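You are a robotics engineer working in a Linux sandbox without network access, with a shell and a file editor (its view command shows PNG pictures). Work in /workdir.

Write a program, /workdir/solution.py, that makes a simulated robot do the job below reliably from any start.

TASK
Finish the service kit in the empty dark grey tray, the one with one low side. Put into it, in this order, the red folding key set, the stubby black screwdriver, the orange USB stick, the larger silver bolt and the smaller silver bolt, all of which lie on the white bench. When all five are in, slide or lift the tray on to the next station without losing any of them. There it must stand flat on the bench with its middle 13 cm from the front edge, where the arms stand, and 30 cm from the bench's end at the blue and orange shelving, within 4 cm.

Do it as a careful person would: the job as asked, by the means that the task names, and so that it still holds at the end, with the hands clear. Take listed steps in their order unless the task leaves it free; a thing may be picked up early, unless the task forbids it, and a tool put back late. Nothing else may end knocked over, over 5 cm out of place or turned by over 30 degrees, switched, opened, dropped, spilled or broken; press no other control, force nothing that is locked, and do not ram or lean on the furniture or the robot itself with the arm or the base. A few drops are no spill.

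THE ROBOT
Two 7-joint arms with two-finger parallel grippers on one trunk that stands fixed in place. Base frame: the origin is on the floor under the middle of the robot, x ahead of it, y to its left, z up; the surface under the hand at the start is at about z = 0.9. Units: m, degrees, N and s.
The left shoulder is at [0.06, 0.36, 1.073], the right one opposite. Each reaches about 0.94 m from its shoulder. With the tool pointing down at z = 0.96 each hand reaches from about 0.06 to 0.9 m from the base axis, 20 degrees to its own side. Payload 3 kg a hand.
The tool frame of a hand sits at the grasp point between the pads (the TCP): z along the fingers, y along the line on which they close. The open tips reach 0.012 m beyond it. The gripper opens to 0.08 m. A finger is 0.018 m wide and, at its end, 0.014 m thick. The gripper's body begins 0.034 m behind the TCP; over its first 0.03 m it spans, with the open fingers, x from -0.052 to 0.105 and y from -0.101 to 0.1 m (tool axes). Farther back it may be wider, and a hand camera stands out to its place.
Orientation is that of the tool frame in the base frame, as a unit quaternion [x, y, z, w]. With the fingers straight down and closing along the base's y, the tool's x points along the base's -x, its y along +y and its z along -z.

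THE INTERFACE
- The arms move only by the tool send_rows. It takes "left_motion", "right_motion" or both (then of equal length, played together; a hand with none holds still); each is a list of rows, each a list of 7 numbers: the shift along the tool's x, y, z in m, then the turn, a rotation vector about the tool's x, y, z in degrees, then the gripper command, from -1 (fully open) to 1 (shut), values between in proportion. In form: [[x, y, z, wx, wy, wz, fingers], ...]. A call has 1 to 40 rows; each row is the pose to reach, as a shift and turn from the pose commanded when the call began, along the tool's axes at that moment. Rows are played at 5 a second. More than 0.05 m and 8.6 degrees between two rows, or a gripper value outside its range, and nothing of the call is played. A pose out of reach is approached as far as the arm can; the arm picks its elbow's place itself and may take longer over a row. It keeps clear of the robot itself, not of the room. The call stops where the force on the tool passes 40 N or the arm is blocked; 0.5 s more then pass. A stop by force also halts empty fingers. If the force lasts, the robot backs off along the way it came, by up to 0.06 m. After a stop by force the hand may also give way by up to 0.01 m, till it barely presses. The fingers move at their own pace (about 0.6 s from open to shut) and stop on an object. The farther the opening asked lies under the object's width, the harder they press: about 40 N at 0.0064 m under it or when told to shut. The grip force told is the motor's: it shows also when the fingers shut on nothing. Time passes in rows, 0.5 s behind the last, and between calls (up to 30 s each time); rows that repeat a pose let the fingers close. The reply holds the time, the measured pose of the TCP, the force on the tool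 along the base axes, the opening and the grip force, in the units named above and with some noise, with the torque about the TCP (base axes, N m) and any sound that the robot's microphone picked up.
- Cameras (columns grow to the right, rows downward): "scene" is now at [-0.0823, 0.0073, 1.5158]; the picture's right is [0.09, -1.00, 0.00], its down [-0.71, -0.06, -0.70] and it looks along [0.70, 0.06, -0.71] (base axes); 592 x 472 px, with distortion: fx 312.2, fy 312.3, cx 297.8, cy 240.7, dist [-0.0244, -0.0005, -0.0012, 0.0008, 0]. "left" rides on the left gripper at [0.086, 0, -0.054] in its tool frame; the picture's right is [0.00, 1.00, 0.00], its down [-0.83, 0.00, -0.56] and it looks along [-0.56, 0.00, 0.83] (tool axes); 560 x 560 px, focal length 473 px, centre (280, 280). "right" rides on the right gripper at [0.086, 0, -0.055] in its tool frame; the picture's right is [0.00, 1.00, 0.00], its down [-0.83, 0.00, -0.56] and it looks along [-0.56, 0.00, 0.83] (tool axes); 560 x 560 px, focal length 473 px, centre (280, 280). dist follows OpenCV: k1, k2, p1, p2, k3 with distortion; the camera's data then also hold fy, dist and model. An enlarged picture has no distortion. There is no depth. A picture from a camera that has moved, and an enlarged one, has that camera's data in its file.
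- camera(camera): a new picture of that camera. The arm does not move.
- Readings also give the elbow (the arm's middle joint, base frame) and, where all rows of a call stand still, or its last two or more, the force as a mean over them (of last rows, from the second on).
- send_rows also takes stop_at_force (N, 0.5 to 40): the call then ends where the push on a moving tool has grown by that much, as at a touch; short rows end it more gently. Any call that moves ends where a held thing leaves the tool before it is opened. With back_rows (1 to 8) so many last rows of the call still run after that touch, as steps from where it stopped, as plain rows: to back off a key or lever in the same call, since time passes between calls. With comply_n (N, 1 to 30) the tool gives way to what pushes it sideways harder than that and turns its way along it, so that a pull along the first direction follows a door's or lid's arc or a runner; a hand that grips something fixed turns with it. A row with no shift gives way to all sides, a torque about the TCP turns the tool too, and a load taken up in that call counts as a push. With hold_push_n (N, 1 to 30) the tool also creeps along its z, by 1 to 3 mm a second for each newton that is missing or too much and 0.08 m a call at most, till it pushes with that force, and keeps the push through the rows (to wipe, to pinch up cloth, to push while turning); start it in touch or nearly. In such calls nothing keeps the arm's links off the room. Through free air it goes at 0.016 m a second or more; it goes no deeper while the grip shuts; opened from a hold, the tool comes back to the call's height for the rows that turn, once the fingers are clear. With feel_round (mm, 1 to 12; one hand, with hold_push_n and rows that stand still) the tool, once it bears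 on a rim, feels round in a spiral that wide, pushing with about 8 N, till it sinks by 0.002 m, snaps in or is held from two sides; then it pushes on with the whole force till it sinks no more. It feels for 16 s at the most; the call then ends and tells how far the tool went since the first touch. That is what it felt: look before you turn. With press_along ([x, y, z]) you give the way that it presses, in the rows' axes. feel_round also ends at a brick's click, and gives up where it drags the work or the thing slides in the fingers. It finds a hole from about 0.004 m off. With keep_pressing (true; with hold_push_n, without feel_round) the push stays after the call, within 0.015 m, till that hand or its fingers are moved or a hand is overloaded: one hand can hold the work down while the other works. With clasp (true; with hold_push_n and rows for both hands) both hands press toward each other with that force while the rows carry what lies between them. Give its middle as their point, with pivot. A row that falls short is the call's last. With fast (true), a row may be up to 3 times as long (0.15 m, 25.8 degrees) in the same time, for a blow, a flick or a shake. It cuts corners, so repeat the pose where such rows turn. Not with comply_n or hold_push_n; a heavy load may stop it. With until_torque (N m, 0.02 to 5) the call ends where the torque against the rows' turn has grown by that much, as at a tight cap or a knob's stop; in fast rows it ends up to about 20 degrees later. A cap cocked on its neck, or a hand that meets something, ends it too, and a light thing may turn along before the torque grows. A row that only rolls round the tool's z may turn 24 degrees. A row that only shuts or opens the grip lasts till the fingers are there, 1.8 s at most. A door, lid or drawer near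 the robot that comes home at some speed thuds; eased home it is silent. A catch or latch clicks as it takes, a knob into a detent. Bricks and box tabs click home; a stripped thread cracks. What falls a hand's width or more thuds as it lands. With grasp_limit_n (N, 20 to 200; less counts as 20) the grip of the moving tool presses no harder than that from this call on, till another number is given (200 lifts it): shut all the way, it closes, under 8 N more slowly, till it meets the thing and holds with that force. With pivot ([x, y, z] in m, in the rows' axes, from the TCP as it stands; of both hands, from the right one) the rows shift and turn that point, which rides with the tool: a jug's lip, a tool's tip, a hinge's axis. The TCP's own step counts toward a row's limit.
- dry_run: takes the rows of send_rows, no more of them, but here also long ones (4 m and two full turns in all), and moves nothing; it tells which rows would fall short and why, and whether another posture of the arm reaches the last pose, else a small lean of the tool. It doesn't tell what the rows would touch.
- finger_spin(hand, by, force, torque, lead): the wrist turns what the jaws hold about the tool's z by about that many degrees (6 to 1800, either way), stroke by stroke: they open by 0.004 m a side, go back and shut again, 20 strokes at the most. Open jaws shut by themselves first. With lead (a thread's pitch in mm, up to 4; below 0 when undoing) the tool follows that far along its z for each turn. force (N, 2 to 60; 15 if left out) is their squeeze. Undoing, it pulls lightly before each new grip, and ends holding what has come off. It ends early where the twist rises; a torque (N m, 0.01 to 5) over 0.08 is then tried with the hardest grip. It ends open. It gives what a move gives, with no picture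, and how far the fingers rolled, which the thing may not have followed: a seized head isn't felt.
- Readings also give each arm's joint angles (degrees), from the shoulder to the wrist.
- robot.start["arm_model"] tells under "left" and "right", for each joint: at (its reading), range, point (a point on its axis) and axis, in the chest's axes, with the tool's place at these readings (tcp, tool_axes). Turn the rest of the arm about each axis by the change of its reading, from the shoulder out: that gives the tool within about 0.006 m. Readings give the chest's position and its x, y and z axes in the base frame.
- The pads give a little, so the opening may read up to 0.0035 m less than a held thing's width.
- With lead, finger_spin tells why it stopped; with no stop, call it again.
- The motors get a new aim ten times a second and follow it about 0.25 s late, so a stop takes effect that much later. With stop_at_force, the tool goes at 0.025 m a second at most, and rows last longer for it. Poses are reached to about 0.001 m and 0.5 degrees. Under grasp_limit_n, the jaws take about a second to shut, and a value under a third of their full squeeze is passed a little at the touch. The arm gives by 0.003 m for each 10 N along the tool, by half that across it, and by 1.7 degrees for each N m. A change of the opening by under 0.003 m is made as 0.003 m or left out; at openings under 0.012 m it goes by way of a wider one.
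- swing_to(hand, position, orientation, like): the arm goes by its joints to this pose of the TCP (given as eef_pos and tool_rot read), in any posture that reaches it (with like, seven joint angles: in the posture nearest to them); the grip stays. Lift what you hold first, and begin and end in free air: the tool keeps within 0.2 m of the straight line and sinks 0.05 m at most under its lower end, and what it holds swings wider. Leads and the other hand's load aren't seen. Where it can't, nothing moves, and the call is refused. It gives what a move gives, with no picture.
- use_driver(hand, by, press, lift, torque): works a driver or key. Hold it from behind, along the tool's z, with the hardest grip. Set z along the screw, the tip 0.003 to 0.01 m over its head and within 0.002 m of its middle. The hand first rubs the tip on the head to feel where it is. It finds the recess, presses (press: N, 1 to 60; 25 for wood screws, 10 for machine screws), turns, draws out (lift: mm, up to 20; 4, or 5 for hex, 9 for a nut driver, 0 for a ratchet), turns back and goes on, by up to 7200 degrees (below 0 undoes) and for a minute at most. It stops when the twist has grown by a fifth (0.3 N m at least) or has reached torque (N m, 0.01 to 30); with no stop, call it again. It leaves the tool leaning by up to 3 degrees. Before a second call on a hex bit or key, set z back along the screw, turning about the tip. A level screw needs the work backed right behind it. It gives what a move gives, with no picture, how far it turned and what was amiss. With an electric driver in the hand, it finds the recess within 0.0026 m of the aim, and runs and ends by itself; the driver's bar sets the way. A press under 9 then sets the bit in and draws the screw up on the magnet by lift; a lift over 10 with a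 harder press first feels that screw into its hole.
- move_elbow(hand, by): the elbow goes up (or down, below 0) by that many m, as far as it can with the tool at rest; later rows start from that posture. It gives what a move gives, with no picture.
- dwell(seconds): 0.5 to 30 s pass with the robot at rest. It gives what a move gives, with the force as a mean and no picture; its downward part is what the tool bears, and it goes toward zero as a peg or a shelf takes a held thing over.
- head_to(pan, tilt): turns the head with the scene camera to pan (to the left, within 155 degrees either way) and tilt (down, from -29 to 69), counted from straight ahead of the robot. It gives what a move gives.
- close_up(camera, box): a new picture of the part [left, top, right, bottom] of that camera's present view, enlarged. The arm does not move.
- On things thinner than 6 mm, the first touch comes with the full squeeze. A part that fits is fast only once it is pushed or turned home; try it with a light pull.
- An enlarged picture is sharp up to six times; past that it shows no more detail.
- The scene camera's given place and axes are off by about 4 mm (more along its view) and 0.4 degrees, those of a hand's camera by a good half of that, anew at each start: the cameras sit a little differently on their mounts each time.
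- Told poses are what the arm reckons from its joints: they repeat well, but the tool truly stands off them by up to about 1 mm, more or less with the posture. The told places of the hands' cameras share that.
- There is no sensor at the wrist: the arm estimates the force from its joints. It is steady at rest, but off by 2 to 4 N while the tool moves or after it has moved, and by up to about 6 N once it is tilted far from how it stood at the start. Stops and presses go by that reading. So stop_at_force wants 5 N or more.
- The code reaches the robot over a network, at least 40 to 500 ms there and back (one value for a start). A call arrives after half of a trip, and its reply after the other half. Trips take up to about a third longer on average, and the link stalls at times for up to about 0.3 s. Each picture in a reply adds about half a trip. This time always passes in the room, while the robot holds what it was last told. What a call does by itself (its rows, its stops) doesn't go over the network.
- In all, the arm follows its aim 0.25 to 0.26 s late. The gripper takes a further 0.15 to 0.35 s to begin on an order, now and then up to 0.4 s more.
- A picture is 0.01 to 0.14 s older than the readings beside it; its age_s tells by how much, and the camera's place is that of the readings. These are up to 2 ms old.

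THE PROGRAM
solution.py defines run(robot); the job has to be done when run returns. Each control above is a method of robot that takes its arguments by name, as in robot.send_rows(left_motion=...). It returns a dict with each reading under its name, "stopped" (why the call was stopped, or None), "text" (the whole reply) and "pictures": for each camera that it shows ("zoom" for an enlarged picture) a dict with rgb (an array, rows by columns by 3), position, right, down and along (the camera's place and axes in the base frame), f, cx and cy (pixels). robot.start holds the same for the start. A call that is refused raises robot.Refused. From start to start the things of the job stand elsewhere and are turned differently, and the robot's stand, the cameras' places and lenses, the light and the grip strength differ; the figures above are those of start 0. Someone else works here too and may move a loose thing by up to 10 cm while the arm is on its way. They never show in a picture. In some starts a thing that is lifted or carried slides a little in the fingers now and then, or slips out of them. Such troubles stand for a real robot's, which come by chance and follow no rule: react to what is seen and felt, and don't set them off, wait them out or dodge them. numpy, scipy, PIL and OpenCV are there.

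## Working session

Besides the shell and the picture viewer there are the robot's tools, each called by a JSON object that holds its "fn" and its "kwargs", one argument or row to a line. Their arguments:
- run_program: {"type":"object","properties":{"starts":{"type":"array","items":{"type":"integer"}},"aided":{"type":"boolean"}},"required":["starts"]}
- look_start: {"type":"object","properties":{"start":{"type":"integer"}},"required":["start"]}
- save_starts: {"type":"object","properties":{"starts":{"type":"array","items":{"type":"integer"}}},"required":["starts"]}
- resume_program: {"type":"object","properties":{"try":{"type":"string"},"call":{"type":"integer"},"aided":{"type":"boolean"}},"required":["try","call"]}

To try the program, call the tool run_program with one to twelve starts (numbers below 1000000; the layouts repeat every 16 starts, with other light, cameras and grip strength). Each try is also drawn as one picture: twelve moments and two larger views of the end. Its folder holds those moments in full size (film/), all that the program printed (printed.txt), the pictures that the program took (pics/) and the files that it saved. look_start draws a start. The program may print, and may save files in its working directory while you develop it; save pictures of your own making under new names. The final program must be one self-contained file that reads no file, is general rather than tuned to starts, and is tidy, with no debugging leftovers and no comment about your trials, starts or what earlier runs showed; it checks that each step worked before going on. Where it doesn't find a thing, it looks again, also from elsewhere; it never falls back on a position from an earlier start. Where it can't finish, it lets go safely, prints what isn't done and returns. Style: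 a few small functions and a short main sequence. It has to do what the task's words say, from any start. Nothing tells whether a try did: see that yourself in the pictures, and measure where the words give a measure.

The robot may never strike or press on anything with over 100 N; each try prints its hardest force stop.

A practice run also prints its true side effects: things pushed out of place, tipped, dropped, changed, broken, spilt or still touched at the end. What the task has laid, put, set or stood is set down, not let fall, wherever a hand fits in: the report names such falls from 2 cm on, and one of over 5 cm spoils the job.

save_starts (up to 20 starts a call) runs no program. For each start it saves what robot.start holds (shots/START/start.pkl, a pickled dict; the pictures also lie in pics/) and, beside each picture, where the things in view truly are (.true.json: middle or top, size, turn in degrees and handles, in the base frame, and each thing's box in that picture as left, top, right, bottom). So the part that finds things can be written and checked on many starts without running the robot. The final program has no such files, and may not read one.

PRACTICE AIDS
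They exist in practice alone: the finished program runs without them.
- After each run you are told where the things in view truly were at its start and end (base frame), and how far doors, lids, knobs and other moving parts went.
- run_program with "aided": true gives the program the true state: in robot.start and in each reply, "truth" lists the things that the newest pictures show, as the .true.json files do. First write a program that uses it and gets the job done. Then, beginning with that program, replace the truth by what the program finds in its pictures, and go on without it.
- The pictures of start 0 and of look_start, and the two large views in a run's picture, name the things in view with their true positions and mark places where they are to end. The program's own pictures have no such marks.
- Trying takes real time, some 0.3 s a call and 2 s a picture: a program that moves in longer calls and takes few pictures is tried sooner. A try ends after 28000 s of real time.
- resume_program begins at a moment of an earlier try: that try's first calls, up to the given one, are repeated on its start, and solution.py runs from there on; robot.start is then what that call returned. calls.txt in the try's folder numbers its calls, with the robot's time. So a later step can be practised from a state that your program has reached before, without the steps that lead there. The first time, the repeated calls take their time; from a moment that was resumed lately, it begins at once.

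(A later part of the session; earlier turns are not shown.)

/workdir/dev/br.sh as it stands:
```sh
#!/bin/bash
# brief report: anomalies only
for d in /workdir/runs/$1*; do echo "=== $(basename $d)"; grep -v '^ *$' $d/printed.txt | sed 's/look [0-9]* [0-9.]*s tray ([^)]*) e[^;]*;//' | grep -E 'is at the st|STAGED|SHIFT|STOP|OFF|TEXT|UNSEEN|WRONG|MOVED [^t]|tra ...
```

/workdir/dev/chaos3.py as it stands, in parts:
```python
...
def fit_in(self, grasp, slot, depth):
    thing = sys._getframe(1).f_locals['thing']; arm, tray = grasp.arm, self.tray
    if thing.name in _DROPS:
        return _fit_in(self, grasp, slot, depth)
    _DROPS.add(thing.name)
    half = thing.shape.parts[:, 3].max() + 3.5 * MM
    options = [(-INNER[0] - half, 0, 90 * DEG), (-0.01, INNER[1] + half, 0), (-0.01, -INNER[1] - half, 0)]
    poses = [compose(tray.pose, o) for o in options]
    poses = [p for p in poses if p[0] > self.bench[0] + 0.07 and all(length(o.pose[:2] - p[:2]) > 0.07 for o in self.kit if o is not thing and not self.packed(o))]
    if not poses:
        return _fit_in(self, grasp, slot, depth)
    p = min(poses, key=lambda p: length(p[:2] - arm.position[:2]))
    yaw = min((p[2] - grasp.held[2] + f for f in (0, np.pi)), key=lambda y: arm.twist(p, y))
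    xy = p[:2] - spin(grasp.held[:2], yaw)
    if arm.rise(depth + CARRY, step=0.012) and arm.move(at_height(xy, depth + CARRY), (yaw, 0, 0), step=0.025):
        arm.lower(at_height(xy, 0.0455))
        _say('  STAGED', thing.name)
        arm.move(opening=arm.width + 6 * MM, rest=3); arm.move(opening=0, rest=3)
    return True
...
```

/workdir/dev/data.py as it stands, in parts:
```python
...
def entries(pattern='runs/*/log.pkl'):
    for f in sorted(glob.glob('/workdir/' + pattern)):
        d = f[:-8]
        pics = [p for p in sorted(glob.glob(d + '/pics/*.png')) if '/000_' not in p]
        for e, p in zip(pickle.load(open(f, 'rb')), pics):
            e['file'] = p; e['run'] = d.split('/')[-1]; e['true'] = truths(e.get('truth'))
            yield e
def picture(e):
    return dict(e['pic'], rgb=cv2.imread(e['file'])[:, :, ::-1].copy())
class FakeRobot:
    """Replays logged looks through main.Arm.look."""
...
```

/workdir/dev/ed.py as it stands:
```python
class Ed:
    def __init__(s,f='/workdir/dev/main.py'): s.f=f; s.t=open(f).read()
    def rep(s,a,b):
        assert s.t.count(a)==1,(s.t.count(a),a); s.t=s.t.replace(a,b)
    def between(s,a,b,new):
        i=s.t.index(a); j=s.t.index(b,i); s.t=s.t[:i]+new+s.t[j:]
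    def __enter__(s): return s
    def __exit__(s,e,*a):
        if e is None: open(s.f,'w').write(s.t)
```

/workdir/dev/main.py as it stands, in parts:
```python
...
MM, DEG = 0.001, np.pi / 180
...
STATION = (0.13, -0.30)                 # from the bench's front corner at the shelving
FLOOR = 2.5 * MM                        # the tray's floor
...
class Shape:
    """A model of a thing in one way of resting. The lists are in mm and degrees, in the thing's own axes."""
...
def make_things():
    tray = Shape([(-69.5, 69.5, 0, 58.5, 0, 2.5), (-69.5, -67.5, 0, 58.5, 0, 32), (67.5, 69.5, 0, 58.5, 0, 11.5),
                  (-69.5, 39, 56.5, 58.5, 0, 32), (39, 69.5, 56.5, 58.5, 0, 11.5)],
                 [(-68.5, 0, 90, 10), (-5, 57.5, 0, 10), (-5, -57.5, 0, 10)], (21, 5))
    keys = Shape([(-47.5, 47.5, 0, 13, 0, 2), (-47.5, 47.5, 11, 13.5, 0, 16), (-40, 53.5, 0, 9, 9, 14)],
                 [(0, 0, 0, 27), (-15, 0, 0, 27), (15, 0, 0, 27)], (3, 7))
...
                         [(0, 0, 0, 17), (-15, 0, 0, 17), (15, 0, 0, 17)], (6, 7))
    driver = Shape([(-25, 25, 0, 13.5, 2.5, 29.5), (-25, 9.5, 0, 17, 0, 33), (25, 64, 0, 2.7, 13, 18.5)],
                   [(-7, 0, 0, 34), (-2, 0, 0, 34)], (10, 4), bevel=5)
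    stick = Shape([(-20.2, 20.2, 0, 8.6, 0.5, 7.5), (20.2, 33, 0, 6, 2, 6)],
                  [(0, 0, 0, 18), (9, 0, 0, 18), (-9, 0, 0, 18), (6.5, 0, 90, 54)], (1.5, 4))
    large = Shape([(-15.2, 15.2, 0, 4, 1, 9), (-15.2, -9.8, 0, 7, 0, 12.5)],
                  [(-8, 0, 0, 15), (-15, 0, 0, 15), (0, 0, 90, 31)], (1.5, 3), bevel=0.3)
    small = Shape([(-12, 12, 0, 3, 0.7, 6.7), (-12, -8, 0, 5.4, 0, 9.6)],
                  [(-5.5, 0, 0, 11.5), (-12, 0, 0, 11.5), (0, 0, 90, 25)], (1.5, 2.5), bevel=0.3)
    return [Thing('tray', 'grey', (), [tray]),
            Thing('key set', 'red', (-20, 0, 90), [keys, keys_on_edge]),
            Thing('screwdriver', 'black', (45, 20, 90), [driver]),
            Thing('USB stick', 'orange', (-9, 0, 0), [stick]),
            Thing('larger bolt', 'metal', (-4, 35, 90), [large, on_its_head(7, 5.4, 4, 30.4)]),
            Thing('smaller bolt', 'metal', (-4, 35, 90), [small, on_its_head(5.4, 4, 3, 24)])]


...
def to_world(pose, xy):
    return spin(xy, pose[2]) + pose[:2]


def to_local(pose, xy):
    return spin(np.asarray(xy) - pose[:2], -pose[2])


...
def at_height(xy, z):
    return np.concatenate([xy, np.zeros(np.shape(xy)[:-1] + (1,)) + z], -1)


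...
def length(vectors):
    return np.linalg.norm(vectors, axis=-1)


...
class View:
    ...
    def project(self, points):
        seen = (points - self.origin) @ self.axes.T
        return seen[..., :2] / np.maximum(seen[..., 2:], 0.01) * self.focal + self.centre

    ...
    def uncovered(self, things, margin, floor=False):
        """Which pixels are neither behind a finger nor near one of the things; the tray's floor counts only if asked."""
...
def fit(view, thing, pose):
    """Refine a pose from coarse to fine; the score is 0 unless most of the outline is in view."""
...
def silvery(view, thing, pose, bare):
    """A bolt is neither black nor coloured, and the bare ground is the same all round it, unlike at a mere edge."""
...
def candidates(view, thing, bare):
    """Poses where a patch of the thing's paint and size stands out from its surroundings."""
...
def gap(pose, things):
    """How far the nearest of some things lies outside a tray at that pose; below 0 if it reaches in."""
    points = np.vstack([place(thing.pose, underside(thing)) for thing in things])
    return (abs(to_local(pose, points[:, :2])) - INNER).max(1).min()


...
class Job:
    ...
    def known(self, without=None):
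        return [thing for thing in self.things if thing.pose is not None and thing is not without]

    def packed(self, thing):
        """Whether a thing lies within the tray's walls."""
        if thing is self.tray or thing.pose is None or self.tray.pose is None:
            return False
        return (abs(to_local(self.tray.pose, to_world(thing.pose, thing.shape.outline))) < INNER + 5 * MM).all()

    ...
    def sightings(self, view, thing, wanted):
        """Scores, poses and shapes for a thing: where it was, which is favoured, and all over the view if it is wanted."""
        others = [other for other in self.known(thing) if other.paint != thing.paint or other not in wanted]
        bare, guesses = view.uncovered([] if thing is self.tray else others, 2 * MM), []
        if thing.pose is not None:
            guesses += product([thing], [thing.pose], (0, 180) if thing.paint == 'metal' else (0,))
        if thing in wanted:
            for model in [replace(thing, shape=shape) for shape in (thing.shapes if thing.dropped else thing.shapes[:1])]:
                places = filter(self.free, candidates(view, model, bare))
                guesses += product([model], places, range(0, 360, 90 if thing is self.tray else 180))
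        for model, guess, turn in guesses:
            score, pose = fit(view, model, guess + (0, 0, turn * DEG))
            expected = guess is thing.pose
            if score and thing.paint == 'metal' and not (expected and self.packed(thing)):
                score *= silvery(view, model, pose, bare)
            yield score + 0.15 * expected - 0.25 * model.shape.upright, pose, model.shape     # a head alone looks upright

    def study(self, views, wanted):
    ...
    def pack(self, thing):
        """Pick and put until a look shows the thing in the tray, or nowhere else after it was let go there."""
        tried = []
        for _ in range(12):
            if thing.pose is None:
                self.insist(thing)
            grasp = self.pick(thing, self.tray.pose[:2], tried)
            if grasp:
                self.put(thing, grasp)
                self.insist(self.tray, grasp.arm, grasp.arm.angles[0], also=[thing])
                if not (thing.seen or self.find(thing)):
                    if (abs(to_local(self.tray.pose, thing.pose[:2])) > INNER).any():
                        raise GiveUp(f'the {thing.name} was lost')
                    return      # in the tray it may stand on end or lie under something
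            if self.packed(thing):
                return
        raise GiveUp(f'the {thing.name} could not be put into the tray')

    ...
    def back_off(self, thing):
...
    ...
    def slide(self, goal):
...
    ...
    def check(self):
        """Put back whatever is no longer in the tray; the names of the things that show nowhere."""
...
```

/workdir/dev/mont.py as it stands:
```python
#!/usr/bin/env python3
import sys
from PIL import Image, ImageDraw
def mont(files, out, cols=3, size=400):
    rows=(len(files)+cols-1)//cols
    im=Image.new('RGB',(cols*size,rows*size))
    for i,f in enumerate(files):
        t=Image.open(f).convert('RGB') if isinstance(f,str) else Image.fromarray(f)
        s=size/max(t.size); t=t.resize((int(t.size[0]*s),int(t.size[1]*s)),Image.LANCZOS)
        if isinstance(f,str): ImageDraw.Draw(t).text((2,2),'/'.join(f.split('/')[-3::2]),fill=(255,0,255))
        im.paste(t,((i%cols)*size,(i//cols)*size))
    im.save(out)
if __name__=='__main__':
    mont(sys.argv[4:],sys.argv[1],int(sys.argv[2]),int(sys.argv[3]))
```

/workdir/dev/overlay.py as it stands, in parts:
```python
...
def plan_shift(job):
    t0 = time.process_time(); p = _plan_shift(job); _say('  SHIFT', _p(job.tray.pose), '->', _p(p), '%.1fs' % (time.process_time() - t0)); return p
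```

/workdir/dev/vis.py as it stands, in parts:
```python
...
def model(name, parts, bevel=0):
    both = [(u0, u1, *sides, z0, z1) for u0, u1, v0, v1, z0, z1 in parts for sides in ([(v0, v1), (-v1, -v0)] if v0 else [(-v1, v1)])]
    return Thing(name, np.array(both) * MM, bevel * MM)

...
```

{"fn": "run_program", "kwargs": {
  "starts": [338,340,346],
  "aided": true
}}

```text
start 338: the program ran to its end; ended at 599 s after 308 calls; force stops 0; side effects: none; picture: runs/024_start338/film.png
truly, at the start (base frame, m): folding key set middle [0.658, -0.28, 0.908], turned 104.0 degrees; catch tray middle [0.557, 0.124, 0.916], turned 98.0 degrees; stubby screwdriver middle [0.564, -0.288, 0.916], turned 98.0 degrees; usb stick middle [0.826, 0.115, 0.904], turned -70.0 degrees; large bolt middle [0.581, -0.085, 0.907], turned -31.0 degrees; small bolt middle [0.661, 0.057, 0.905], turned 160.0 degrees; bench front strip top [0.605, -0.22, 0.9], turned -90.0 degrees; thick folding key middle [0.65, -0.273, 0.912], turned to -0.0 degrees (shut 0.0, open 180.0); middle folding key middle [0.657, -0.271, 0.912], turned to -0.0 degrees (shut 0.0, open 180.0); thin folding key middle [0.663, -0.27, 0.912], turned to -0.0 degrees (shut 0.0, open 180.0); green cube middle [0.85, -0.072, 0.915], turned -100.0 degrees; red cube middle [0.85, -0.025, 0.915], turned -89.0 degrees; fibreboard offcut middle [0.803, 0.213, 0.903], turned -125.0 degrees; motor plug middle [0.963, -0.352, 0.96], turned -92.0 degrees; green cube middle [0.908, -0.072, 0.915], turned -85.0 degrees; yellow cube middle [0.85, 0.022, 0.915], turned -102.0 degrees
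truly, at the end (base frame, m): folding key set middle [0.607, 0.278, 0.91], turned -174.0 degrees; catch tray middle [0.598, 0.329, 0.916], turned 97.0 degrees; stubby screwdriver middle [0.591, 0.378, 0.917], turned 14.0 degrees; usb stick middle [0.602, 0.326, 0.907], turned -173.0 degrees; large bolt middle [0.568, 0.318, 0.907], turned 0.0 degrees; small bolt middle [0.635, 0.328, 0.906], turned 9.0 degrees; bench front strip top [0.605, -0.22, 0.9], turned -90.0 degrees; thin folding key middle [0.598, 0.284, 0.915], turned to -0.0 degrees (shut 0.0, open 180.0); middle folding key middle [0.598, 0.278, 0.915], turned to -0.0 degrees (shut 0.0, open 180.0); thick folding key middle [0.599, 0.271, 0.915], turned to -0.0 degrees (shut 0.0, open 180.0); fibreboard offcut middle [0.803, 0.213, 0.903], turned -125.0 degrees; marker pen middle [0.8, 0.49, 0.909], turned -78.0 degrees; hex key middle [0.87, 0.38, 0.902], turned -110.0 degrees; fibreboard offcut middle [0.923, 0.161, 0.903], turned -70.0 degrees; yellow cube middle [0.85, 0.022, 0.915], turned -102.0 degrees; blue cube middle [0.908, 0.022, 0.915], turned -87.0 degrees
truly, parts that move: thick folding key turns from 0 (shut) to 180 (open) degrees: -0 at the start, -0 to -0 on the way, -0 at the end; middle folding key turns from 0 (shut) to 180 (open) degrees: -0 at the start, -0 to -0 on the way, -0 at the end; thin folding key turns from 0 (shut) to 180 (open) degrees: -0 at the start, -0 to -0 on the way, -0 at the end

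start 340: the program ran to its end; ended at 640 s after 312 calls; force stops 0; side effects: none; picture: runs/024_start340/film.png
truly, at the start (base frame, m): folding key set middle [0.552, -0.219, 0.908], turned 70.0 degrees; catch tray middle [0.597, 0.197, 0.916], turned 74.0 degrees; stubby screwdriver middle [0.575, -0.368, 0.916], turned -35.0 degrees; usb stick middle [0.826, 0.115, 0.904], turned -70.0 degrees; large bolt middle [0.702, -0.118, 0.907], turned -105.0 degrees; small bolt middle [0.644, 0.358, 0.905], turned 83.0 degrees; bench front strip top [0.605, -0.22, 0.9], turned -90.0 degrees; middle folding key middle [0.556, -0.212, 0.912], turned to -0.0 degrees (shut 0.0, open 180.0); thick folding key middle [0.549, -0.209, 0.912], turned to -0.0 degrees (shut 0.0, open 180.0); thin folding key middle [0.562, -0.214, 0.912], turned to -0.0 degrees (shut 0.0, open 180.0); green cube middle [0.85, -0.072, 0.915], turned -100.0 degrees; red cube middle [0.85, -0.025, 0.915], turned -89.0 degrees; fibreboard offcut middle [0.803, 0.213, 0.903], turned -125.0 degrees; yellow cube middle [0.85, 0.022, 0.915], turned -102.0 degrees; marker pen middle [0.8, 0.49, 0.909], turned -78.0 degrees; green cube middle [0.908, -0.072, 0.915], turned -85.0 degrees
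truly, at the end (base frame, m): folding key set middle [0.589, 0.279, 0.91], turned 165.0 degrees; catch tray middle [0.601, 0.33, 0.916], turned 75.0 degrees; stubby screwdriver middle [0.612, 0.374, 0.919], turned -15.0 degrees; usb stick middle [0.601, 0.325, 0.907], turned -15.0 degrees; large bolt middle [0.633, 0.319, 0.909], turned -15.0 degrees; small bolt middle [0.565, 0.336, 0.907], turned 161.0 degrees; bench front strip top [0.605, -0.22, 0.9], turned -90.0 degrees; thin folding key middle [0.583, 0.289, 0.915], turned to -0.0 degrees (shut 0.0, open 180.0); middle folding key middle [0.581, 0.283, 0.915], turned to -0.0 degrees (shut 0.0, open 180.0); thick folding key middle [0.579, 0.276, 0.915], turned to -0.0 degrees (shut 0.0, open 180.0); hex key middle [0.87, 0.38, 0.902], turned -110.0 degrees; marker pen middle [0.8, 0.49, 0.909], turned -78.0 degrees; fibreboard offcut middle [0.841, 0.189, 0.903], turned -105.0 degrees; fibreboard offcut middle [0.923, 0.161, 0.903], turned -70.0 degrees; yellow cube middle [0.85, 0.022, 0.915], turned -102.0 degrees; blue cube middle [0.908, 0.022, 0.915], turned -87.0 degrees
truly, parts that move: middle folding key turns from 0 (shut) to 180 (open) degrees: -0 at the start, -0 to -0 on the way, -0 at the end; thick folding key turns from 0 (shut) to 180 (open) degrees: -0 at the start, -0 to -0 on the way, -0 at the end; thin folding key turns from 0 (shut) to 180 (open) degrees: -0 at the start, -0 to -0 on the way, -0 at the end; top pedestal drawer slides from 0 (shut) to 455 (open) mm: 0 at the start, 0 to 0 on the way, 0 at the end

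start 346: the program ran to its end; ended at 566 s after 299 calls; force stops 0; side effects: none; picture: runs/024_start346/film.png
truly, at the start (base frame, m): folding key set middle [0.536, -0.198, 0.908], turned -60.0 degrees; catch tray middle [0.452, 0.081, 0.916], turned 4.0 degrees; stubby screwdriver middle [0.539, -0.448, 0.916], turned 118.0 degrees; usb stick middle [0.726, 0.115, 0.904], turned -70.0 degrees; large bolt middle [0.602, -0.274, 0.907], turned 129.0 degrees; small bolt middle [0.469, 0.193, 0.905], turned 179.0 degrees; bench front strip top [0.505, -0.22, 0.9], turned -90.0 degrees; middle folding key middle [0.539, -0.206, 0.912], turned to -0.0 degrees (shut 0.0, open 180.0); thin folding key middle [0.533, -0.209, 0.912], turned to -0.0 degrees (shut 0.0, open 180.0); thick folding key middle [0.545, -0.203, 0.912], turned to -0.0 degrees (shut 0.0, open 180.0); fibreboard offcut middle [0.703, 0.214, 0.903], turned -125.0 degrees; green cube middle [0.75, -0.072, 0.915], turned -100.0 degrees; hex key middle [0.77, 0.38, 0.902], turned -110.0 degrees; red cube middle [0.75, -0.025, 0.915], turned -89.0 degrees; fibreboard offcut middle [0.823, 0.162, 0.903], turned -70.0 degrees; motor plug middle [0.863, -0.352, 0.96], turned -92.0 degrees
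truly, at the end (base frame, m): folding key set middle [0.424, 0.125, 0.91], turned 90.0 degrees; catch tray middle [0.475, 0.131, 0.916], turned 0.0 degrees; stubby screwdriver middle [0.521, 0.131, 0.919], turned -90.0 degrees; usb stick middle [0.476, 0.128, 0.907], turned -148.0 degrees; large bolt middle [0.466, 0.098, 0.909], turned -95.0 degrees; small bolt middle [0.469, 0.195, 0.905], turned -174.0 degrees; bench front strip top [0.505, -0.22, 0.9], turned -90.0 degrees; thin folding key middle [0.431, 0.134, 0.915], turned to -0.0 degrees (shut 0.0, open 180.0); middle folding key middle [0.425, 0.134, 0.915], turned to -0.0 degrees (shut 0.0, open 180.0); thick folding key middle [0.418, 0.134, 0.915], turned to -0.0 degrees (shut 0.0, open 180.0); fibreboard offcut middle [0.703, 0.214, 0.903], turned -125.0 degrees; yellow cube middle [0.75, 0.022, 0.915], turned -102.0 degrees; hex key middle [0.77, 0.38, 0.902], turned -110.0 degrees; fibreboard offcut middle [0.823, 0.162, 0.903], turned -70.0 degrees; red cube middle [0.75, -0.025, 0.915], turned -89.0 degrees; blue cube middle [0.808, 0.022, 0.915], turned -87.0 degrees
truly, parts that move: middle folding key turns from 0 (shut) to 180 (open) degrees: -0 at the start, -0 to -0 on the way, -0 at the end; thin folding key turns from 0 (shut) to 180 (open) degrees: -0 at the start, -0 to -0 on the way, -0 at the end; thick folding key turns from 0 (shut) to 180 (open) degrees: -0 at the start, -0 to -0 on the way, -0 at the end
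```

```bash
cd /workdir && cp dev/main.py solution.py; bash dev/br.sh 024 26 | cut -c1-215 | grep -v 'TEXT.*thud'
```

```text
=== 024_start338
   59   STAGED key set
   70   SHIFT (559 129 97) -> (559 169 97) 0.1s
  102   STOP 53 rise set_down slip [565.  44.  61.] 0.0
  120   STOP 64 rise set_down slip [568.  43.  61.] 0.0
  186   STAGED screwdriver
  197   SHIFT (561 175 98) -> (561 215 98) 0.1s
  240   STOP 126 rise set_down slip [566.  86.  68.] 0.012
  249  MOVED screwdriver (571 122 -10) e2/-5
  253   SHIFT (560 214 97) -> (560 254 97) 0.1s
  314   width 17.2 z 15.0 slot None 0.1s
  329  UNSEEN USB stick (690 -41 5) e1/-1
  362   STAGED USB stick
  374   SHIFT (559 253 97) -> (559 293 97) 0.1s
  445   STAGED larger bolt
  452  MOVED larger bolt (578 204 39) e2/8 z-7 tilt119
  473   width 30.7 z 14.7 slot None 0.0s
  488  UNSEEN larger bolt (609 -18 5) e3/-11 z-7 tilt119
  546   STOP 276 fit_in put slip [580. 201.  60.] 0.0
  550  UNSEEN smaller bolt (575 201 -173) e96/-176 z-6 tilt148
  554 look 282 0.9s MOVED smaller bolt (540 110 4) e2/1 z-6 tilt148
The tray is at the station. All five things are in it.
tray off [-2. -1.] [('key set', '(-52 -3 89)', 2, 0), ('screwdriver', '(47 20 -83)', -10, 78), ('USB stick', '(3 -4 -180)', 2, 90), ('larger bolt', '(-7 31 -97)', -5, 119), ('smaller bolt', '(-6 -37 -88)', -3, 148)]
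=== 024_start340
   58   STAGED key set
   70   SHIFT (598 198 74) -> (618 218 74) 0.1s
  146   width 34.7 z 21.6 slot None 0.0s
  157   STOP 76 lower set_down touch [630.   0.  22.] 0.0347
  163  key set (616 164 163) e12/-1 WRONG true (605 169 164) IN; UNSEEN screwdriver (637 -0 -5) e1/0
  192   STAGED screwdriver
  204   SHIFT (618 218 74) -> (658 238 74) 0.1s
  269   width 17.2 z 14.8 slot None 0.1s
  284  UNSEEN USB stick (632 1 6) e1/-0
  306   STAGED USB stick
  319   SHIFT (657 238 75) -> (717 258 75) 0.1s
  389   width 13.7 z 13.7 slot None 0.1s
  409  UNSEEN larger bolt (629 -8 -96) e1/-1
  446   STAGED larger bolt
  454  UNSEEN larger bolt (697 182 -15) e34/-1
  457 look 223 0.9s MOVED larger bolt (731 174 -13) e0/1
  463   SHIFT (717 258 75) -> (737 298 75) 0.1s
  538   STAGED smaller bolt
  546  UNSEEN smaller bolt (671 307 -106) e6/5 z-3 tilt60
  552 look 268 1.0s UNSEEN smaller bolt (671 307 -106) e6/5 z-3 tilt60
  558   SHIFT (736 299 75) -> (776 239 75) 0.1s
The tray is at the station. All five things are in it.
tray off [1. 0.] [('key set', '(-52 -2 90)', 2, 0), ('screwdriver', '(45 20 -90)', 2, 0), ('USB stick', '(-11 -1 0)', 2, 90), ('larger bolt', '(-2 -34 -90)', 2, 0), ('smaller bolt', '(-4 36 86)', -1, 60)]
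=== 024_start346
   51   STAGED key set
   58  key set (438 4 3) e10/-0 WRONG true (447 6 3)
   61   SHIFT (452 80 4) -> (452 100 4) 0.1s
   93   width 28.1 z 18.9 slot None 0.0s
  106  UNSEEN key set (548 -39 6) e1/0
  173   STAGED screwdriver
  182   SHIFT (453 100 4) -> (473 120 4) 0.1s
  216   width 33.9 z 22.8 slot None 0.0s
  229  UNSEEN screwdriver (522 -37 173) e2/1
  281   STAGED USB stick
  293   SHIFT (473 120 4) -> (473 120 4) 0.1s
  306   STOP 164 lower pick touch [475.  54.  34.] 0.0658
  314   SHIFT (474 125 3) -> (474 125 3) 0.1s
  358   STAGED larger bolt
  370   SHIFT (474 124 2) -> (554 124 2) 0.1s
  377   STOP 202 lower pick touch [460.  56.  30.] 0.0426
  392   SHIFT (474 124 2) -> (554 124 2) 0.1s
  400   STOP 212 lower pick touch [460.  56.  29.] 0.0426
  408   SHIFT (474 124 2) -> (554 104 2) 0.1s
  418   width 29.3 z 16.7 slot None 0.0s
  431  UNSEEN larger bolt (548 -22 179) e0/-1
  461   STOP 242 lower set_down touch [471. 106.  24.] 0.0136
  476 look 250 0.6s UNSEEN smaller bolt (469 193 6) e2/-180
  480 look 252 0.8s UNSEEN smaller bolt (469 193 6) e2/-180
  503 look 265 0.7s UNSEEN smaller bolt (468 194 -174) e1/0
  507 look 267 0.9s UNSEEN smaller bolt (468 194 -174) e1/0
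```

```bash
cd /workdir && grep -v '^ *$' runs/024_start346/printed.txt | tail -12 | cut -c1-200; cat > /tmp/w.py <<'E'
import sys; sys.path.insert(0,'/workdir/dev')
from data import *
from main import *
import main
from mont import mont
np.set_printoptions(suppress=True,precision=3)
fs=[]
for run,t0,t1 in (('024_start346',470,482),('024_start340',540,553)):
    es=list(entries('runs/%s/log.pkl'%run)); robot=FakeRobot(); job=Job(robot)
    job.bench=next(e['true']['bench'][0] for e in es if 'bench' in e['true'])
    for e in es:
        view=robot.view(job,e)
        if not t0<e['time']<t1: continue
        for o in job.things:
            if o.name in e['true']: o.pose=e['true'][o.name][0]; o.base=0
        for o in job.kit: o.base=FLOOR*job.packed(o)
        t=job.kit[4]; bare=view.uncovered(job.known(t),2*MM); s,p=fit(view,t,t.pose)
        print(run,round(e['time']),'gap %.1f'%(gap(job.tray.pose,[t])/MM),'fit %.2f silvery %.2f'%(s,silvery(view,t,p,bare)),'cands',[round(length(c[:2]-t.pose[:2])*1000) for c in candidates(view,t,bare)])
        c=np.int32(view.project(at_height(t.pose[:2],0))); c=np.clip(c,90,470); fs.append(picture(e)['rgb'][c[1]-90:c[1]+90,c[0]-90:c[0]+90].copy())
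mont(fs,'/tmp/m.png',len(fs),240)
E
python3 /tmp/w.py
```

```text
  503 look 265 0.7s UNSEEN smaller bolt (468 194 -174) e1/0
  507 look 267 0.9s UNSEEN smaller bolt (468 194 -174) e1/0
  523 look 278 4.0s smaller bolt (468 195 -167) e1/7
  523 bench (368 626 1) (370 630 0)
  533 look 281 0.6s UNSEEN smaller bolt (468 195 -167) e1/7
  536 look 283 0.8s UNSEEN smaller bolt (468 195 -167) e1/7
  553 look 294 3.1s UNSEEN smaller bolt (468 195 -167) e1/7
  553 bench (368 626 1) (370 630 0)
  562 look 297 0.5s UNSEEN smaller bolt (468 195 -167) e1/7
  566 look 299 0.6s UNSEEN smaller bolt (468 195 -167) e1/7
Not done: the smaller bolt was not found. Not in the tray: smaller bolt. The tray may not be at the station.
tray off [ -25. -199.] [('key set', '(-51 -6 90)', 2, 0), ('screwdriver', '(46 19 -90)', 2, 0), ('USB stick', '(-2 3 -58)', 2, 90), ('larger bolt', '(-9 -33 -95)', -2, 60), ('smaller bolt', '(-6 64 -1
024_start346 476 gap 3.0 fit 0.75 silvery 0.00 cands [2, 110, 105, 107, 7]
024_start346 480 gap 3.0 fit 0.76 silvery 0.00 cands [141, 188, 148, 2, 215]
024_start340 546 gap 3.3 fit 1.12 silvery 1.00 cands [143, 229, 196, 222, 217]
024_start340 552 gap 3.3 fit 0.78 silvery 0.95 cands [2, 7, 10, 67, 15]
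```

View /tmp/m.png

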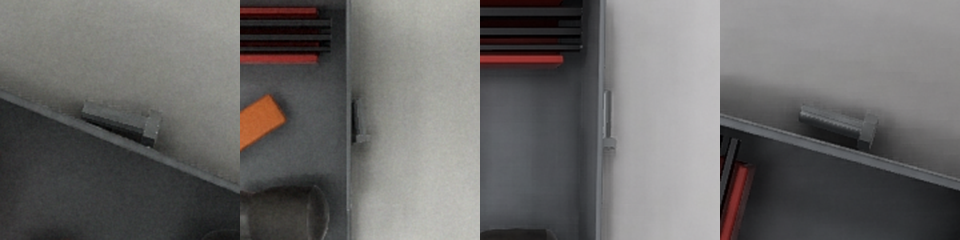

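```bash
cd /workdir && python3 - <<'E'
import sys; sys.path.insert(0,'dev')
from ed import Ed
with Ed() as e:
    e.rep("if to_local(job.bench, pose[:2])[0] > 0.065 and not","if 0.065 < to_local(job.bench, pose[:2])[0] < 0.2 and not")
    e.rep('''"""Look closely at a thing; if it doesn't show there, from higher up and then along the whole bench."""''',
          '''"""Look closely at a thing; if it doesn't show, from higher up, with the tray out of the way, along the whole bench."""''')
    e.rep("            if attempt < 3 and not thing.seen:\n","            if attempt < 3 and not thing.seen and not self.back_off(thing):\n")
    e.rep("""        room = gap(self.tray.pose, [thing])
        if not -3 * MM < room < 20 * MM:
            return False
        pose = plan_shift(self)
        if gap(pose, [thing]) < room + 10 * MM:
""","""        if thing.pose is None or self.packed(thing) or not -3 * MM < gap(self.tray.pose, [thing]) < 20 * MM:
            return False
        pose = plan_shift(self)
        if gap(pose, [thing]) < gap(self.tray.pose, [thing]) + 8 * MM:
""")
    e.rep("""        job.check()
        job.slide(to_world(job.bench, STATION))
        hidden = ', '.join(job.check())
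""","""        for _ in range(2):      # the second round sees to it that nothing was lost on the way
            hidden = ', '.join(job.check())
            job.slide(to_world(job.bench, STATION))
""")
E
awk 'length>132' dev/main.py
sed -e "s/if thing.name in _DROPS:/if thing.name in _DROPS or 'bolt' not in thing.name:/" -e 's/3.5 \* MM/2.5 * MM/' dev/chaos3.py > dev/chaos4.py
cat dev/main.py dev/overlay.py dev/chaos4.py > solution.py; python3 -c "import solution"
```

```text
(no output)
```

{"fn": "run_program", "kwargs": {
  "starts": [346,357,366],
  "aided": true
}}

```text
start 346: the program ran to its end; ended at 328 s after 171 calls; force stops 0; side effects: none; picture: runs/025_start346/film.png
truly, at the start (base frame, m): folding key set middle [0.536, -0.198, 0.908], turned -60.0 degrees; catch tray middle [0.452, 0.081, 0.916], turned 4.0 degrees; stubby screwdriver middle [0.539, -0.448, 0.916], turned 118.0 degrees; usb stick middle [0.726, 0.115, 0.904], turned -70.0 degrees; large bolt middle [0.602, -0.274, 0.907], turned 129.0 degrees; small bolt middle [0.469, 0.193, 0.905], turned 179.0 degrees; bench front strip top [0.505, -0.22, 0.9], turned -90.0 degrees; middle folding key middle [0.539, -0.206, 0.912], turned to -0.0 degrees (shut 0.0, open 180.0); thin folding key middle [0.533, -0.209, 0.912], turned to -0.0 degrees (shut 0.0, open 180.0); thick folding key middle [0.545, -0.203, 0.912], turned to -0.0 degrees (shut 0.0, open 180.0); fibreboard offcut middle [0.703, 0.214, 0.903], turned -125.0 degrees; green cube middle [0.75, -0.072, 0.915], turned -100.0 degrees; hex key middle [0.77, 0.38, 0.902], turned -110.0 degrees; red cube middle [0.75, -0.025, 0.915], turned -89.0 degrees; fibreboard offcut middle [0.823, 0.162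, 0.903], turned -70.0 degrees; motor plug middle [0.863, -0.352, 0.96], turned -92.0 degrees
truly, at the end (base frame, m): folding key set middle [0.451, 0.33, 0.91], turned -86.0 degrees; catch tray middle [0.503, 0.33, 0.916], turned 3.0 degrees; stubby screwdriver middle [0.548, 0.332, 0.919], turned -86.0 degrees; usb stick middle [0.5, 0.329, 0.907], turned -87.0 degrees; large bolt middle [0.507, 0.296, 0.909], turned -177.0 degrees; small bolt middle [0.497, 0.365, 0.907], turned 94.0 degrees; bench front strip top [0.505, -0.22, 0.9], turned -90.0 degrees; thick folding key middle [0.458, 0.322, 0.915], turned to -0.0 degrees (shut 0.0, open 180.0); middle folding key middle [0.45, 0.322, 0.915], turned to -0.0 degrees (shut 0.0, open 180.0); thin folding key middle [0.444, 0.321, 0.915], turned to -0.0 degrees (shut 0.0, open 180.0); fibreboard offcut middle [0.703, 0.214, 0.903], turned -125.0 degrees; hex key middle [0.77, 0.38, 0.902], turned -110.0 degrees; marker pen middle [0.7, 0.49, 0.909], turned -78.0 degrees; fibreboard offcut middle [0.823, 0.162, 0.903], turned -70.0 degrees; yellow cube middle [0.75, 0.022, 0.915], turned -102.0 degrees; red cube middle [0.75, -0.025, 0.915], turned -89.0 degrees
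truly, parts that move: middle folding key turns from 0 (shut) to 180 (open) degrees: -0 at the start, -0 to -0 on the way, -0 at the end; thin folding key turns from 0 (shut) to 180 (open) degrees: -0 at the start, -0 to -0 on the way, -0 at the end; thick folding key turns from 0 (shut) to 180 (open) degrees: -0 at the start, -0 to -0 on the way, -0 at the end

start 357: the program ran to its end; ended at 287 s after 140 calls; force stops 0; side effects: none; picture: runs/025_start357/film.png
truly, at the start (base frame, m): folding key set middle [0.48, -0.34, 0.908], turned -125.0 degrees; catch tray middle [0.58, -0.077, 0.916], turned 88.0 degrees; stubby screwdriver middle [0.659, -0.335, 0.916], turned -156.0 degrees; usb stick middle [0.776, 0.065, 0.904], turned -70.0 degrees; large bolt middle [0.493, -0.181, 0.907], turned -31.0 degrees; small bolt middle [0.625, 0.065, 0.905], turned -163.0 degrees; bench front strip top [0.555, -0.27, 0.9], turned -90.0 degrees; thin folding key middle [0.469, -0.343, 0.912], turned to -0.0 degrees (shut 0.0, open 180.0); middle folding key middle [0.474, -0.346, 0.912], turned to -0.0 degrees (shut 0.0, open 180.0); thick folding key middle [0.48, -0.351, 0.912], turned to -0.0 degrees (shut 0.0, open 180.0); fibreboard offcut middle [0.753, 0.164, 0.903], turned -125.0 degrees
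truly, at the end (base frame, m): folding key set middle [0.552, 0.23, 0.91], turned 178.0 degrees; catch tray middle [0.551, 0.281, 0.916], turned 88.0 degrees; stubby screwdriver middle [0.553, 0.32, 0.919], turned -168.0 degrees; usb stick middle [0.556, 0.277, 0.907], turned 178.0 degrees; large bolt middle [0.536, 0.283, 0.913], turned 8.0 degrees; small bolt middle [0.58, 0.274, 0.907], turned -174.0 degrees; bench front strip top [0.555, -0.27, 0.9], turned -90.0 degrees; thin folding key middle [0.544, 0.238, 0.915], turned to -0.0 degrees (shut 0.0, open 180.0); middle folding key middle [0.543, 0.232, 0.915], turned to -0.0 degrees (shut 0.0, open 180.0); thick folding key middle [0.543, 0.224, 0.915], turned to -0.0 degrees (shut 0.0, open 180.0); fibreboard offcut middle [0.753, 0.164, 0.903], turned -125.0 degrees; hex key middle [0.82, 0.33, 0.902], turned -110.0 degrees; marker pen middle [0.75, 0.44, 0.909], turned -78.0 degrees; fibreboard offcut middle [0.873, 0.112, 0.903], turned -70.0 degrees; yellow cube middle [0.8, -0.028, 0.915], turned -102.0 degrees; blue cube middle [0.858, -0.028, 0.915], turned -87.0 degrees
truly, parts that move: thin folding key turns from 0 (shut) to 180 (open) degrees: -0 at the start, -0 to -0 on the way, -0 at the end; middle folding key turns from 0 (shut) to 180 (open) degrees: -0 at the start, -0 to -0 on the way, -0 at the end; thick folding key turns from 0 (shut) to 180 (open) degrees: -0 at the start, -0 to -0 on the way, -0 at the end

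start 366: the program ran to its end; ended at 358 s after 168 calls; force stops 0; side effects: none; picture: runs/025_start366/film.png
truly, at the start (base frame, m): folding key set middle [0.707, 0.092, 0.908], turned 67.0 degrees; catch tray middle [0.576, 0.169, 0.916], turned 87.0 degrees; stubby screwdriver middle [0.649, -0.052, 0.916], turned -146.0 degrees; usb stick middle [0.826, 0.115, 0.904], turned -70.0 degrees; large bolt middle [0.685, -0.333, 0.907], turned -6.0 degrees; small bolt middle [0.59, 0.029, 0.905], turned 96.0 degrees; bench front strip top [0.605, -0.22, 0.9], turned -90.0 degrees; thick folding key middle [0.704, 0.102, 0.912], turned to -0.0 degrees (shut 0.0, open 180.0); middle folding key middle [0.711, 0.099, 0.912], turned to -0.0 degrees (shut 0.0, open 180.0); thin folding key middle [0.717, 0.097, 0.912], turned to -0.0 degrees (shut 0.0, open 180.0); fibreboard offcut middle [0.803, 0.213, 0.903], turned -125.0 degrees; marker pen middle [0.8, 0.49, 0.909], turned -78.0 degrees; hex key middle [0.87, 0.38, 0.902], turned -110.0 degrees
truly, at the end (base frame, m): folding key set middle [0.594, 0.281, 0.91], turned -3.0 degrees; catch tray middle [0.601, 0.332, 0.916], turned 87.0 degrees; stubby screwdriver middle [0.598, 0.365, 0.919], turned 178.0 degrees; usb stick middle [0.577, 0.332, 0.907], turned -2.0 degrees; large bolt middle [0.561, 0.329, 0.913], turned 176.0 degrees; small bolt middle [0.621, 0.327, 0.907], turned 0.0 degrees; bench front strip top [0.605, -0.22, 0.9], turned -90.0 degrees; thick folding key middle [0.603, 0.287, 0.915], turned to -0.0 degrees (shut 0.0, open 180.0); middle folding key middle [0.602, 0.279, 0.915], turned to -0.0 degrees (shut 0.0, open 180.0); thin folding key middle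 [0.602, 0.273, 0.915], turned to -0.0 degrees (shut 0.0, open 180.0); fibreboard offcut middle [0.803, 0.213, 0.903], turned -125.0 degrees; hex key middle [0.87, 0.38, 0.902], turned -110.0 degrees; marker pen middle [0.8, 0.49, 0.909], turned -78.0 degrees; fibreboard offcut middle [0.923, 0.161, 0.903], turned -70.0 degrees; yellow cube middle [0.85, 0.022, 0.915], turned -102.0 degrees; blue cube middle [0.908, 0.022, 0.915], turned -87.0 degrees
truly, parts that move: thick folding key turns from 0 (shut) to 180 (open) degrees: -0 at the start, -0 to -0 on the way, -0 at the end; middle folding key turns from 0 (shut) to 180 (open) degrees: -0 at the start, -0 to -0 on the way, -0 at the end; thin folding key turns from 0 (shut) to 180 (open) degrees: -0 at the start, -0 to -0 on the way, -0 at the end
```

```bash
cd /workdir && cp dev/main.py solution.py; bash dev/br.sh 025 22 | cut -c1-215 | grep -v 'TEXT.*thud'
```

```text
=== 025_start346
  165   STAGED larger bolt
  172  MOVED larger bolt (431 11 177) e1/-3
  178   SHIFT (452 81 4) -> (452 101 4) 0.1s
  238   STAGED smaller bolt
  245  UNSEEN smaller bolt (440 163 -177) e1/1
  254 look 129 0.9s UNSEEN smaller bolt (440 163 -177) e1/1
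  256 look 131 1.1s UNSEEN smaller bolt (440 163 -177) e1/1
  256   SHIFT (452 98 4) -> (452 58 4) 0.0s
The tray is at the station. All five things are in it.
tray off [3. 0.] [('key set', '(-52 3 -89)', 2, 0), ('screwdriver', '(45 19 -89)', 2, 0), ('USB stick', '(-10 -1 0)', 2, 90), ('larger bolt', '(2 -34 -180)', 2, 0), ('smaller bolt', '(-4 35 91)', 2, 0)]
=== 025_start357
  154   STAGED larger bolt
  167 look 83 0.9s UNSEEN larger bolt (584 -159 15) e1/5 z-5 tilt60
  196   STOP 93 lower set_down touch [566. -73.  24.] 0.0308
  222   STAGED smaller bolt
  229  MOVED smaller bolt (660 -98 -147) e2/-6 z-3 tilt60
The tray is at the station. All five things are in it.
tray off [1. 1.] [('key set', '(-51 -3 90)', 2, 0), ('screwdriver', '(44 -19 104)', 2, 0), ('USB stick', '(3 -5 -180)', 2, 90), ('larger bolt', '(1 15 -80)', -1, 62), ('smaller bolt', '(-6 -29 98)', -1, 60)]
=== 025_start366
   56   STOP 23 rise set_down slip [707.  92.  62.] 0.0
   61  UNSEEN key set (707 92 67) e1/1
  160   width 17.0 z 15.2 slot None 0.0s
  168   STOP 75 lower set_down touch [672. -20.  17.] 0.0168
  174  UNSEEN USB stick (673 -20 6) e2/0
  233   STAGED larger bolt
  241  MOVED larger bolt (658 188 -162) e3/7 z-5 tilt60
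  268   STOP 122 lower set_down touch [548. 164.  24.] 0.0138
  296   STAGED smaller bolt
  304  MOVED smaller bolt (579 71 -180) e3/170 z-3 tilt60
The tray is at the station. All five things are in it.
tray off [1. 2.] [('key set', '(-51 4 -90)', 2, 0), ('screwdriver', '(33 -15 91)', 2, 0), ('USB stick', '(-8 24 1)', 2, 90), ('larger bolt', '(-5 40 89)', -2, 60), ('smaller bolt', '(-4 -20 -87)', -1, 60)]
```

```bash
cd /workdir && python3 - <<'E'
import sys; sys.path.insert(0,'dev')
from ed import Ed
with Ed() as e:
    e.rep("""    keys_on_edge = Shape([(-47.5, 47.5, 0, 7.5, 0, 27), (-53.5, 53.5, 3, 6, 5, 22)],       # the keys may stick out at either end
""","""    keys_on_edge = Shape([(-47.5, 47.5, 0, 7.5, 0, 27), (-53.5, 53.5, 3, 6, 5, 22)],    # with room for the keys at either end
""")
    e.rep("""            yield score + 0.15 * expected - 0.25 * model.shape.upright, pose, model.shape     # a head alone looks upright
""","""            if model.shape.upright:
                score -= 0.25       # the head of a lying bolt looks much the same
            yield score + 0.15 * expected, pose, model.shape
""")
    e.rep("""            return      # in the tray it may stand on end or lie under something""","""            return      # in the tray it may lie under something""")
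E
cp dev/main.py solution.py; cp dev/main.py dev/main_v026.py; python3 -m pyflakes solution.py 2>&1 | head; python3 -c "import solution"; wc -l solution.py; grep -n -i -E 'truth|open\(|pickle|DEV|start [0-9]' solution.py; sed -n '/    def find(/,/    def insist(/p;/    def back_off(/,/    def check(/p;/^def run/,$p' solution.py
```

```text
python3.13: No module named pyflakes
889 solution.py
    def find(self, thing, arm=None, yaw=0, also=()):
        """Look closely at a thing; if it doesn't show, from higher up, with the tray out of the way, along the whole bench."""
        for attempt in range(4):
            if thing.pose is not None:
                self.study([self.view(thing.pose, 0.19 + 1.2 * thing.size, arm, yaw)], [thing, *also])
                if thing.seen:
                    return True
                expected = thing.pose
                self.study([self.view(expected, 0.36)], [thing])
                if thing.seen and length(thing.pose[:2] - expected[:2]) < 8 * MM:
                    return True
            if attempt < 3 and not thing.seen and not self.back_off(thing):
                self.survey([thing], 0.05 * attempt)
        return False

    def insist(self, thing, *how, **more):
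    def back_off(self, thing):
        """Slide the tray a little away from a thing that lies against it; False if that would gain no room."""
        if thing.pose is None or self.packed(thing) or not -3 * MM < gap(self.tray.pose, [thing]) < 20 * MM:
            return False
        pose = plan_shift(self)
        if gap(pose, [thing]) < gap(self.tray.pose, [thing]) + 8 * MM:
            return False
        self.slide(pose[:2])
        return True

    def slide(self, goal):
        """Pinch a high wall of the tray and slide it to a place, as far as an arm reaches at a time."""
        tray, tried = self.tray, []
        for _ in range(8):
            if length(goal - tray.pose[:2]) < 0.012:
                return
            grasp = self.pick(tray, goal, tried)
            if grasp:
                arm, start, way = grasp.arm, grasp.arm.position, at_height(goal - tray.pose[:2], 0)
                share = max((s for s in np.linspace(0, 1, 21) if arm.reaches(start + s * way, grasp.angles)), default=0)
                arm.move(start + share * way, step=0.012)
                self.update(tray, tray.pose + at_height((arm.position - start)[:2], 0))
                arm.release()
                self.insist(tray, arm, arm.angles[0], also=list(filter(self.packed, self.kit)))
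        raise GiveUp('the tray could not be slid into place')

    def check(self):
def run(robot):
    job = Job(robot)
    try:
        job.survey()
        job.insist(job.tray)
        for thing in job.kit:
            job.pack(thing)
            if thing is job.kit[0]:
                job.make_room(thing)
        for _ in range(2):      # the second round sees to it that nothing was lost on the way
            hidden = ', '.join(job.check())
            job.slide(to_world(job.bench, STATION))
        contents = f'Let go in it but not seen there: {hidden}.' if hidden else 'All five things are in it.'
        print(f'The tray is at the station. {contents}')
    except (GiveUp, robot.Refused) as trouble:
        missing = ', '.join(thing.name for thing in job.kit if not job.packed(thing)) or 'nothing'
        print(f'Not done: {trouble}. Not in the tray: {missing}. The tray may not be at the station.')
        job.let_go()
```

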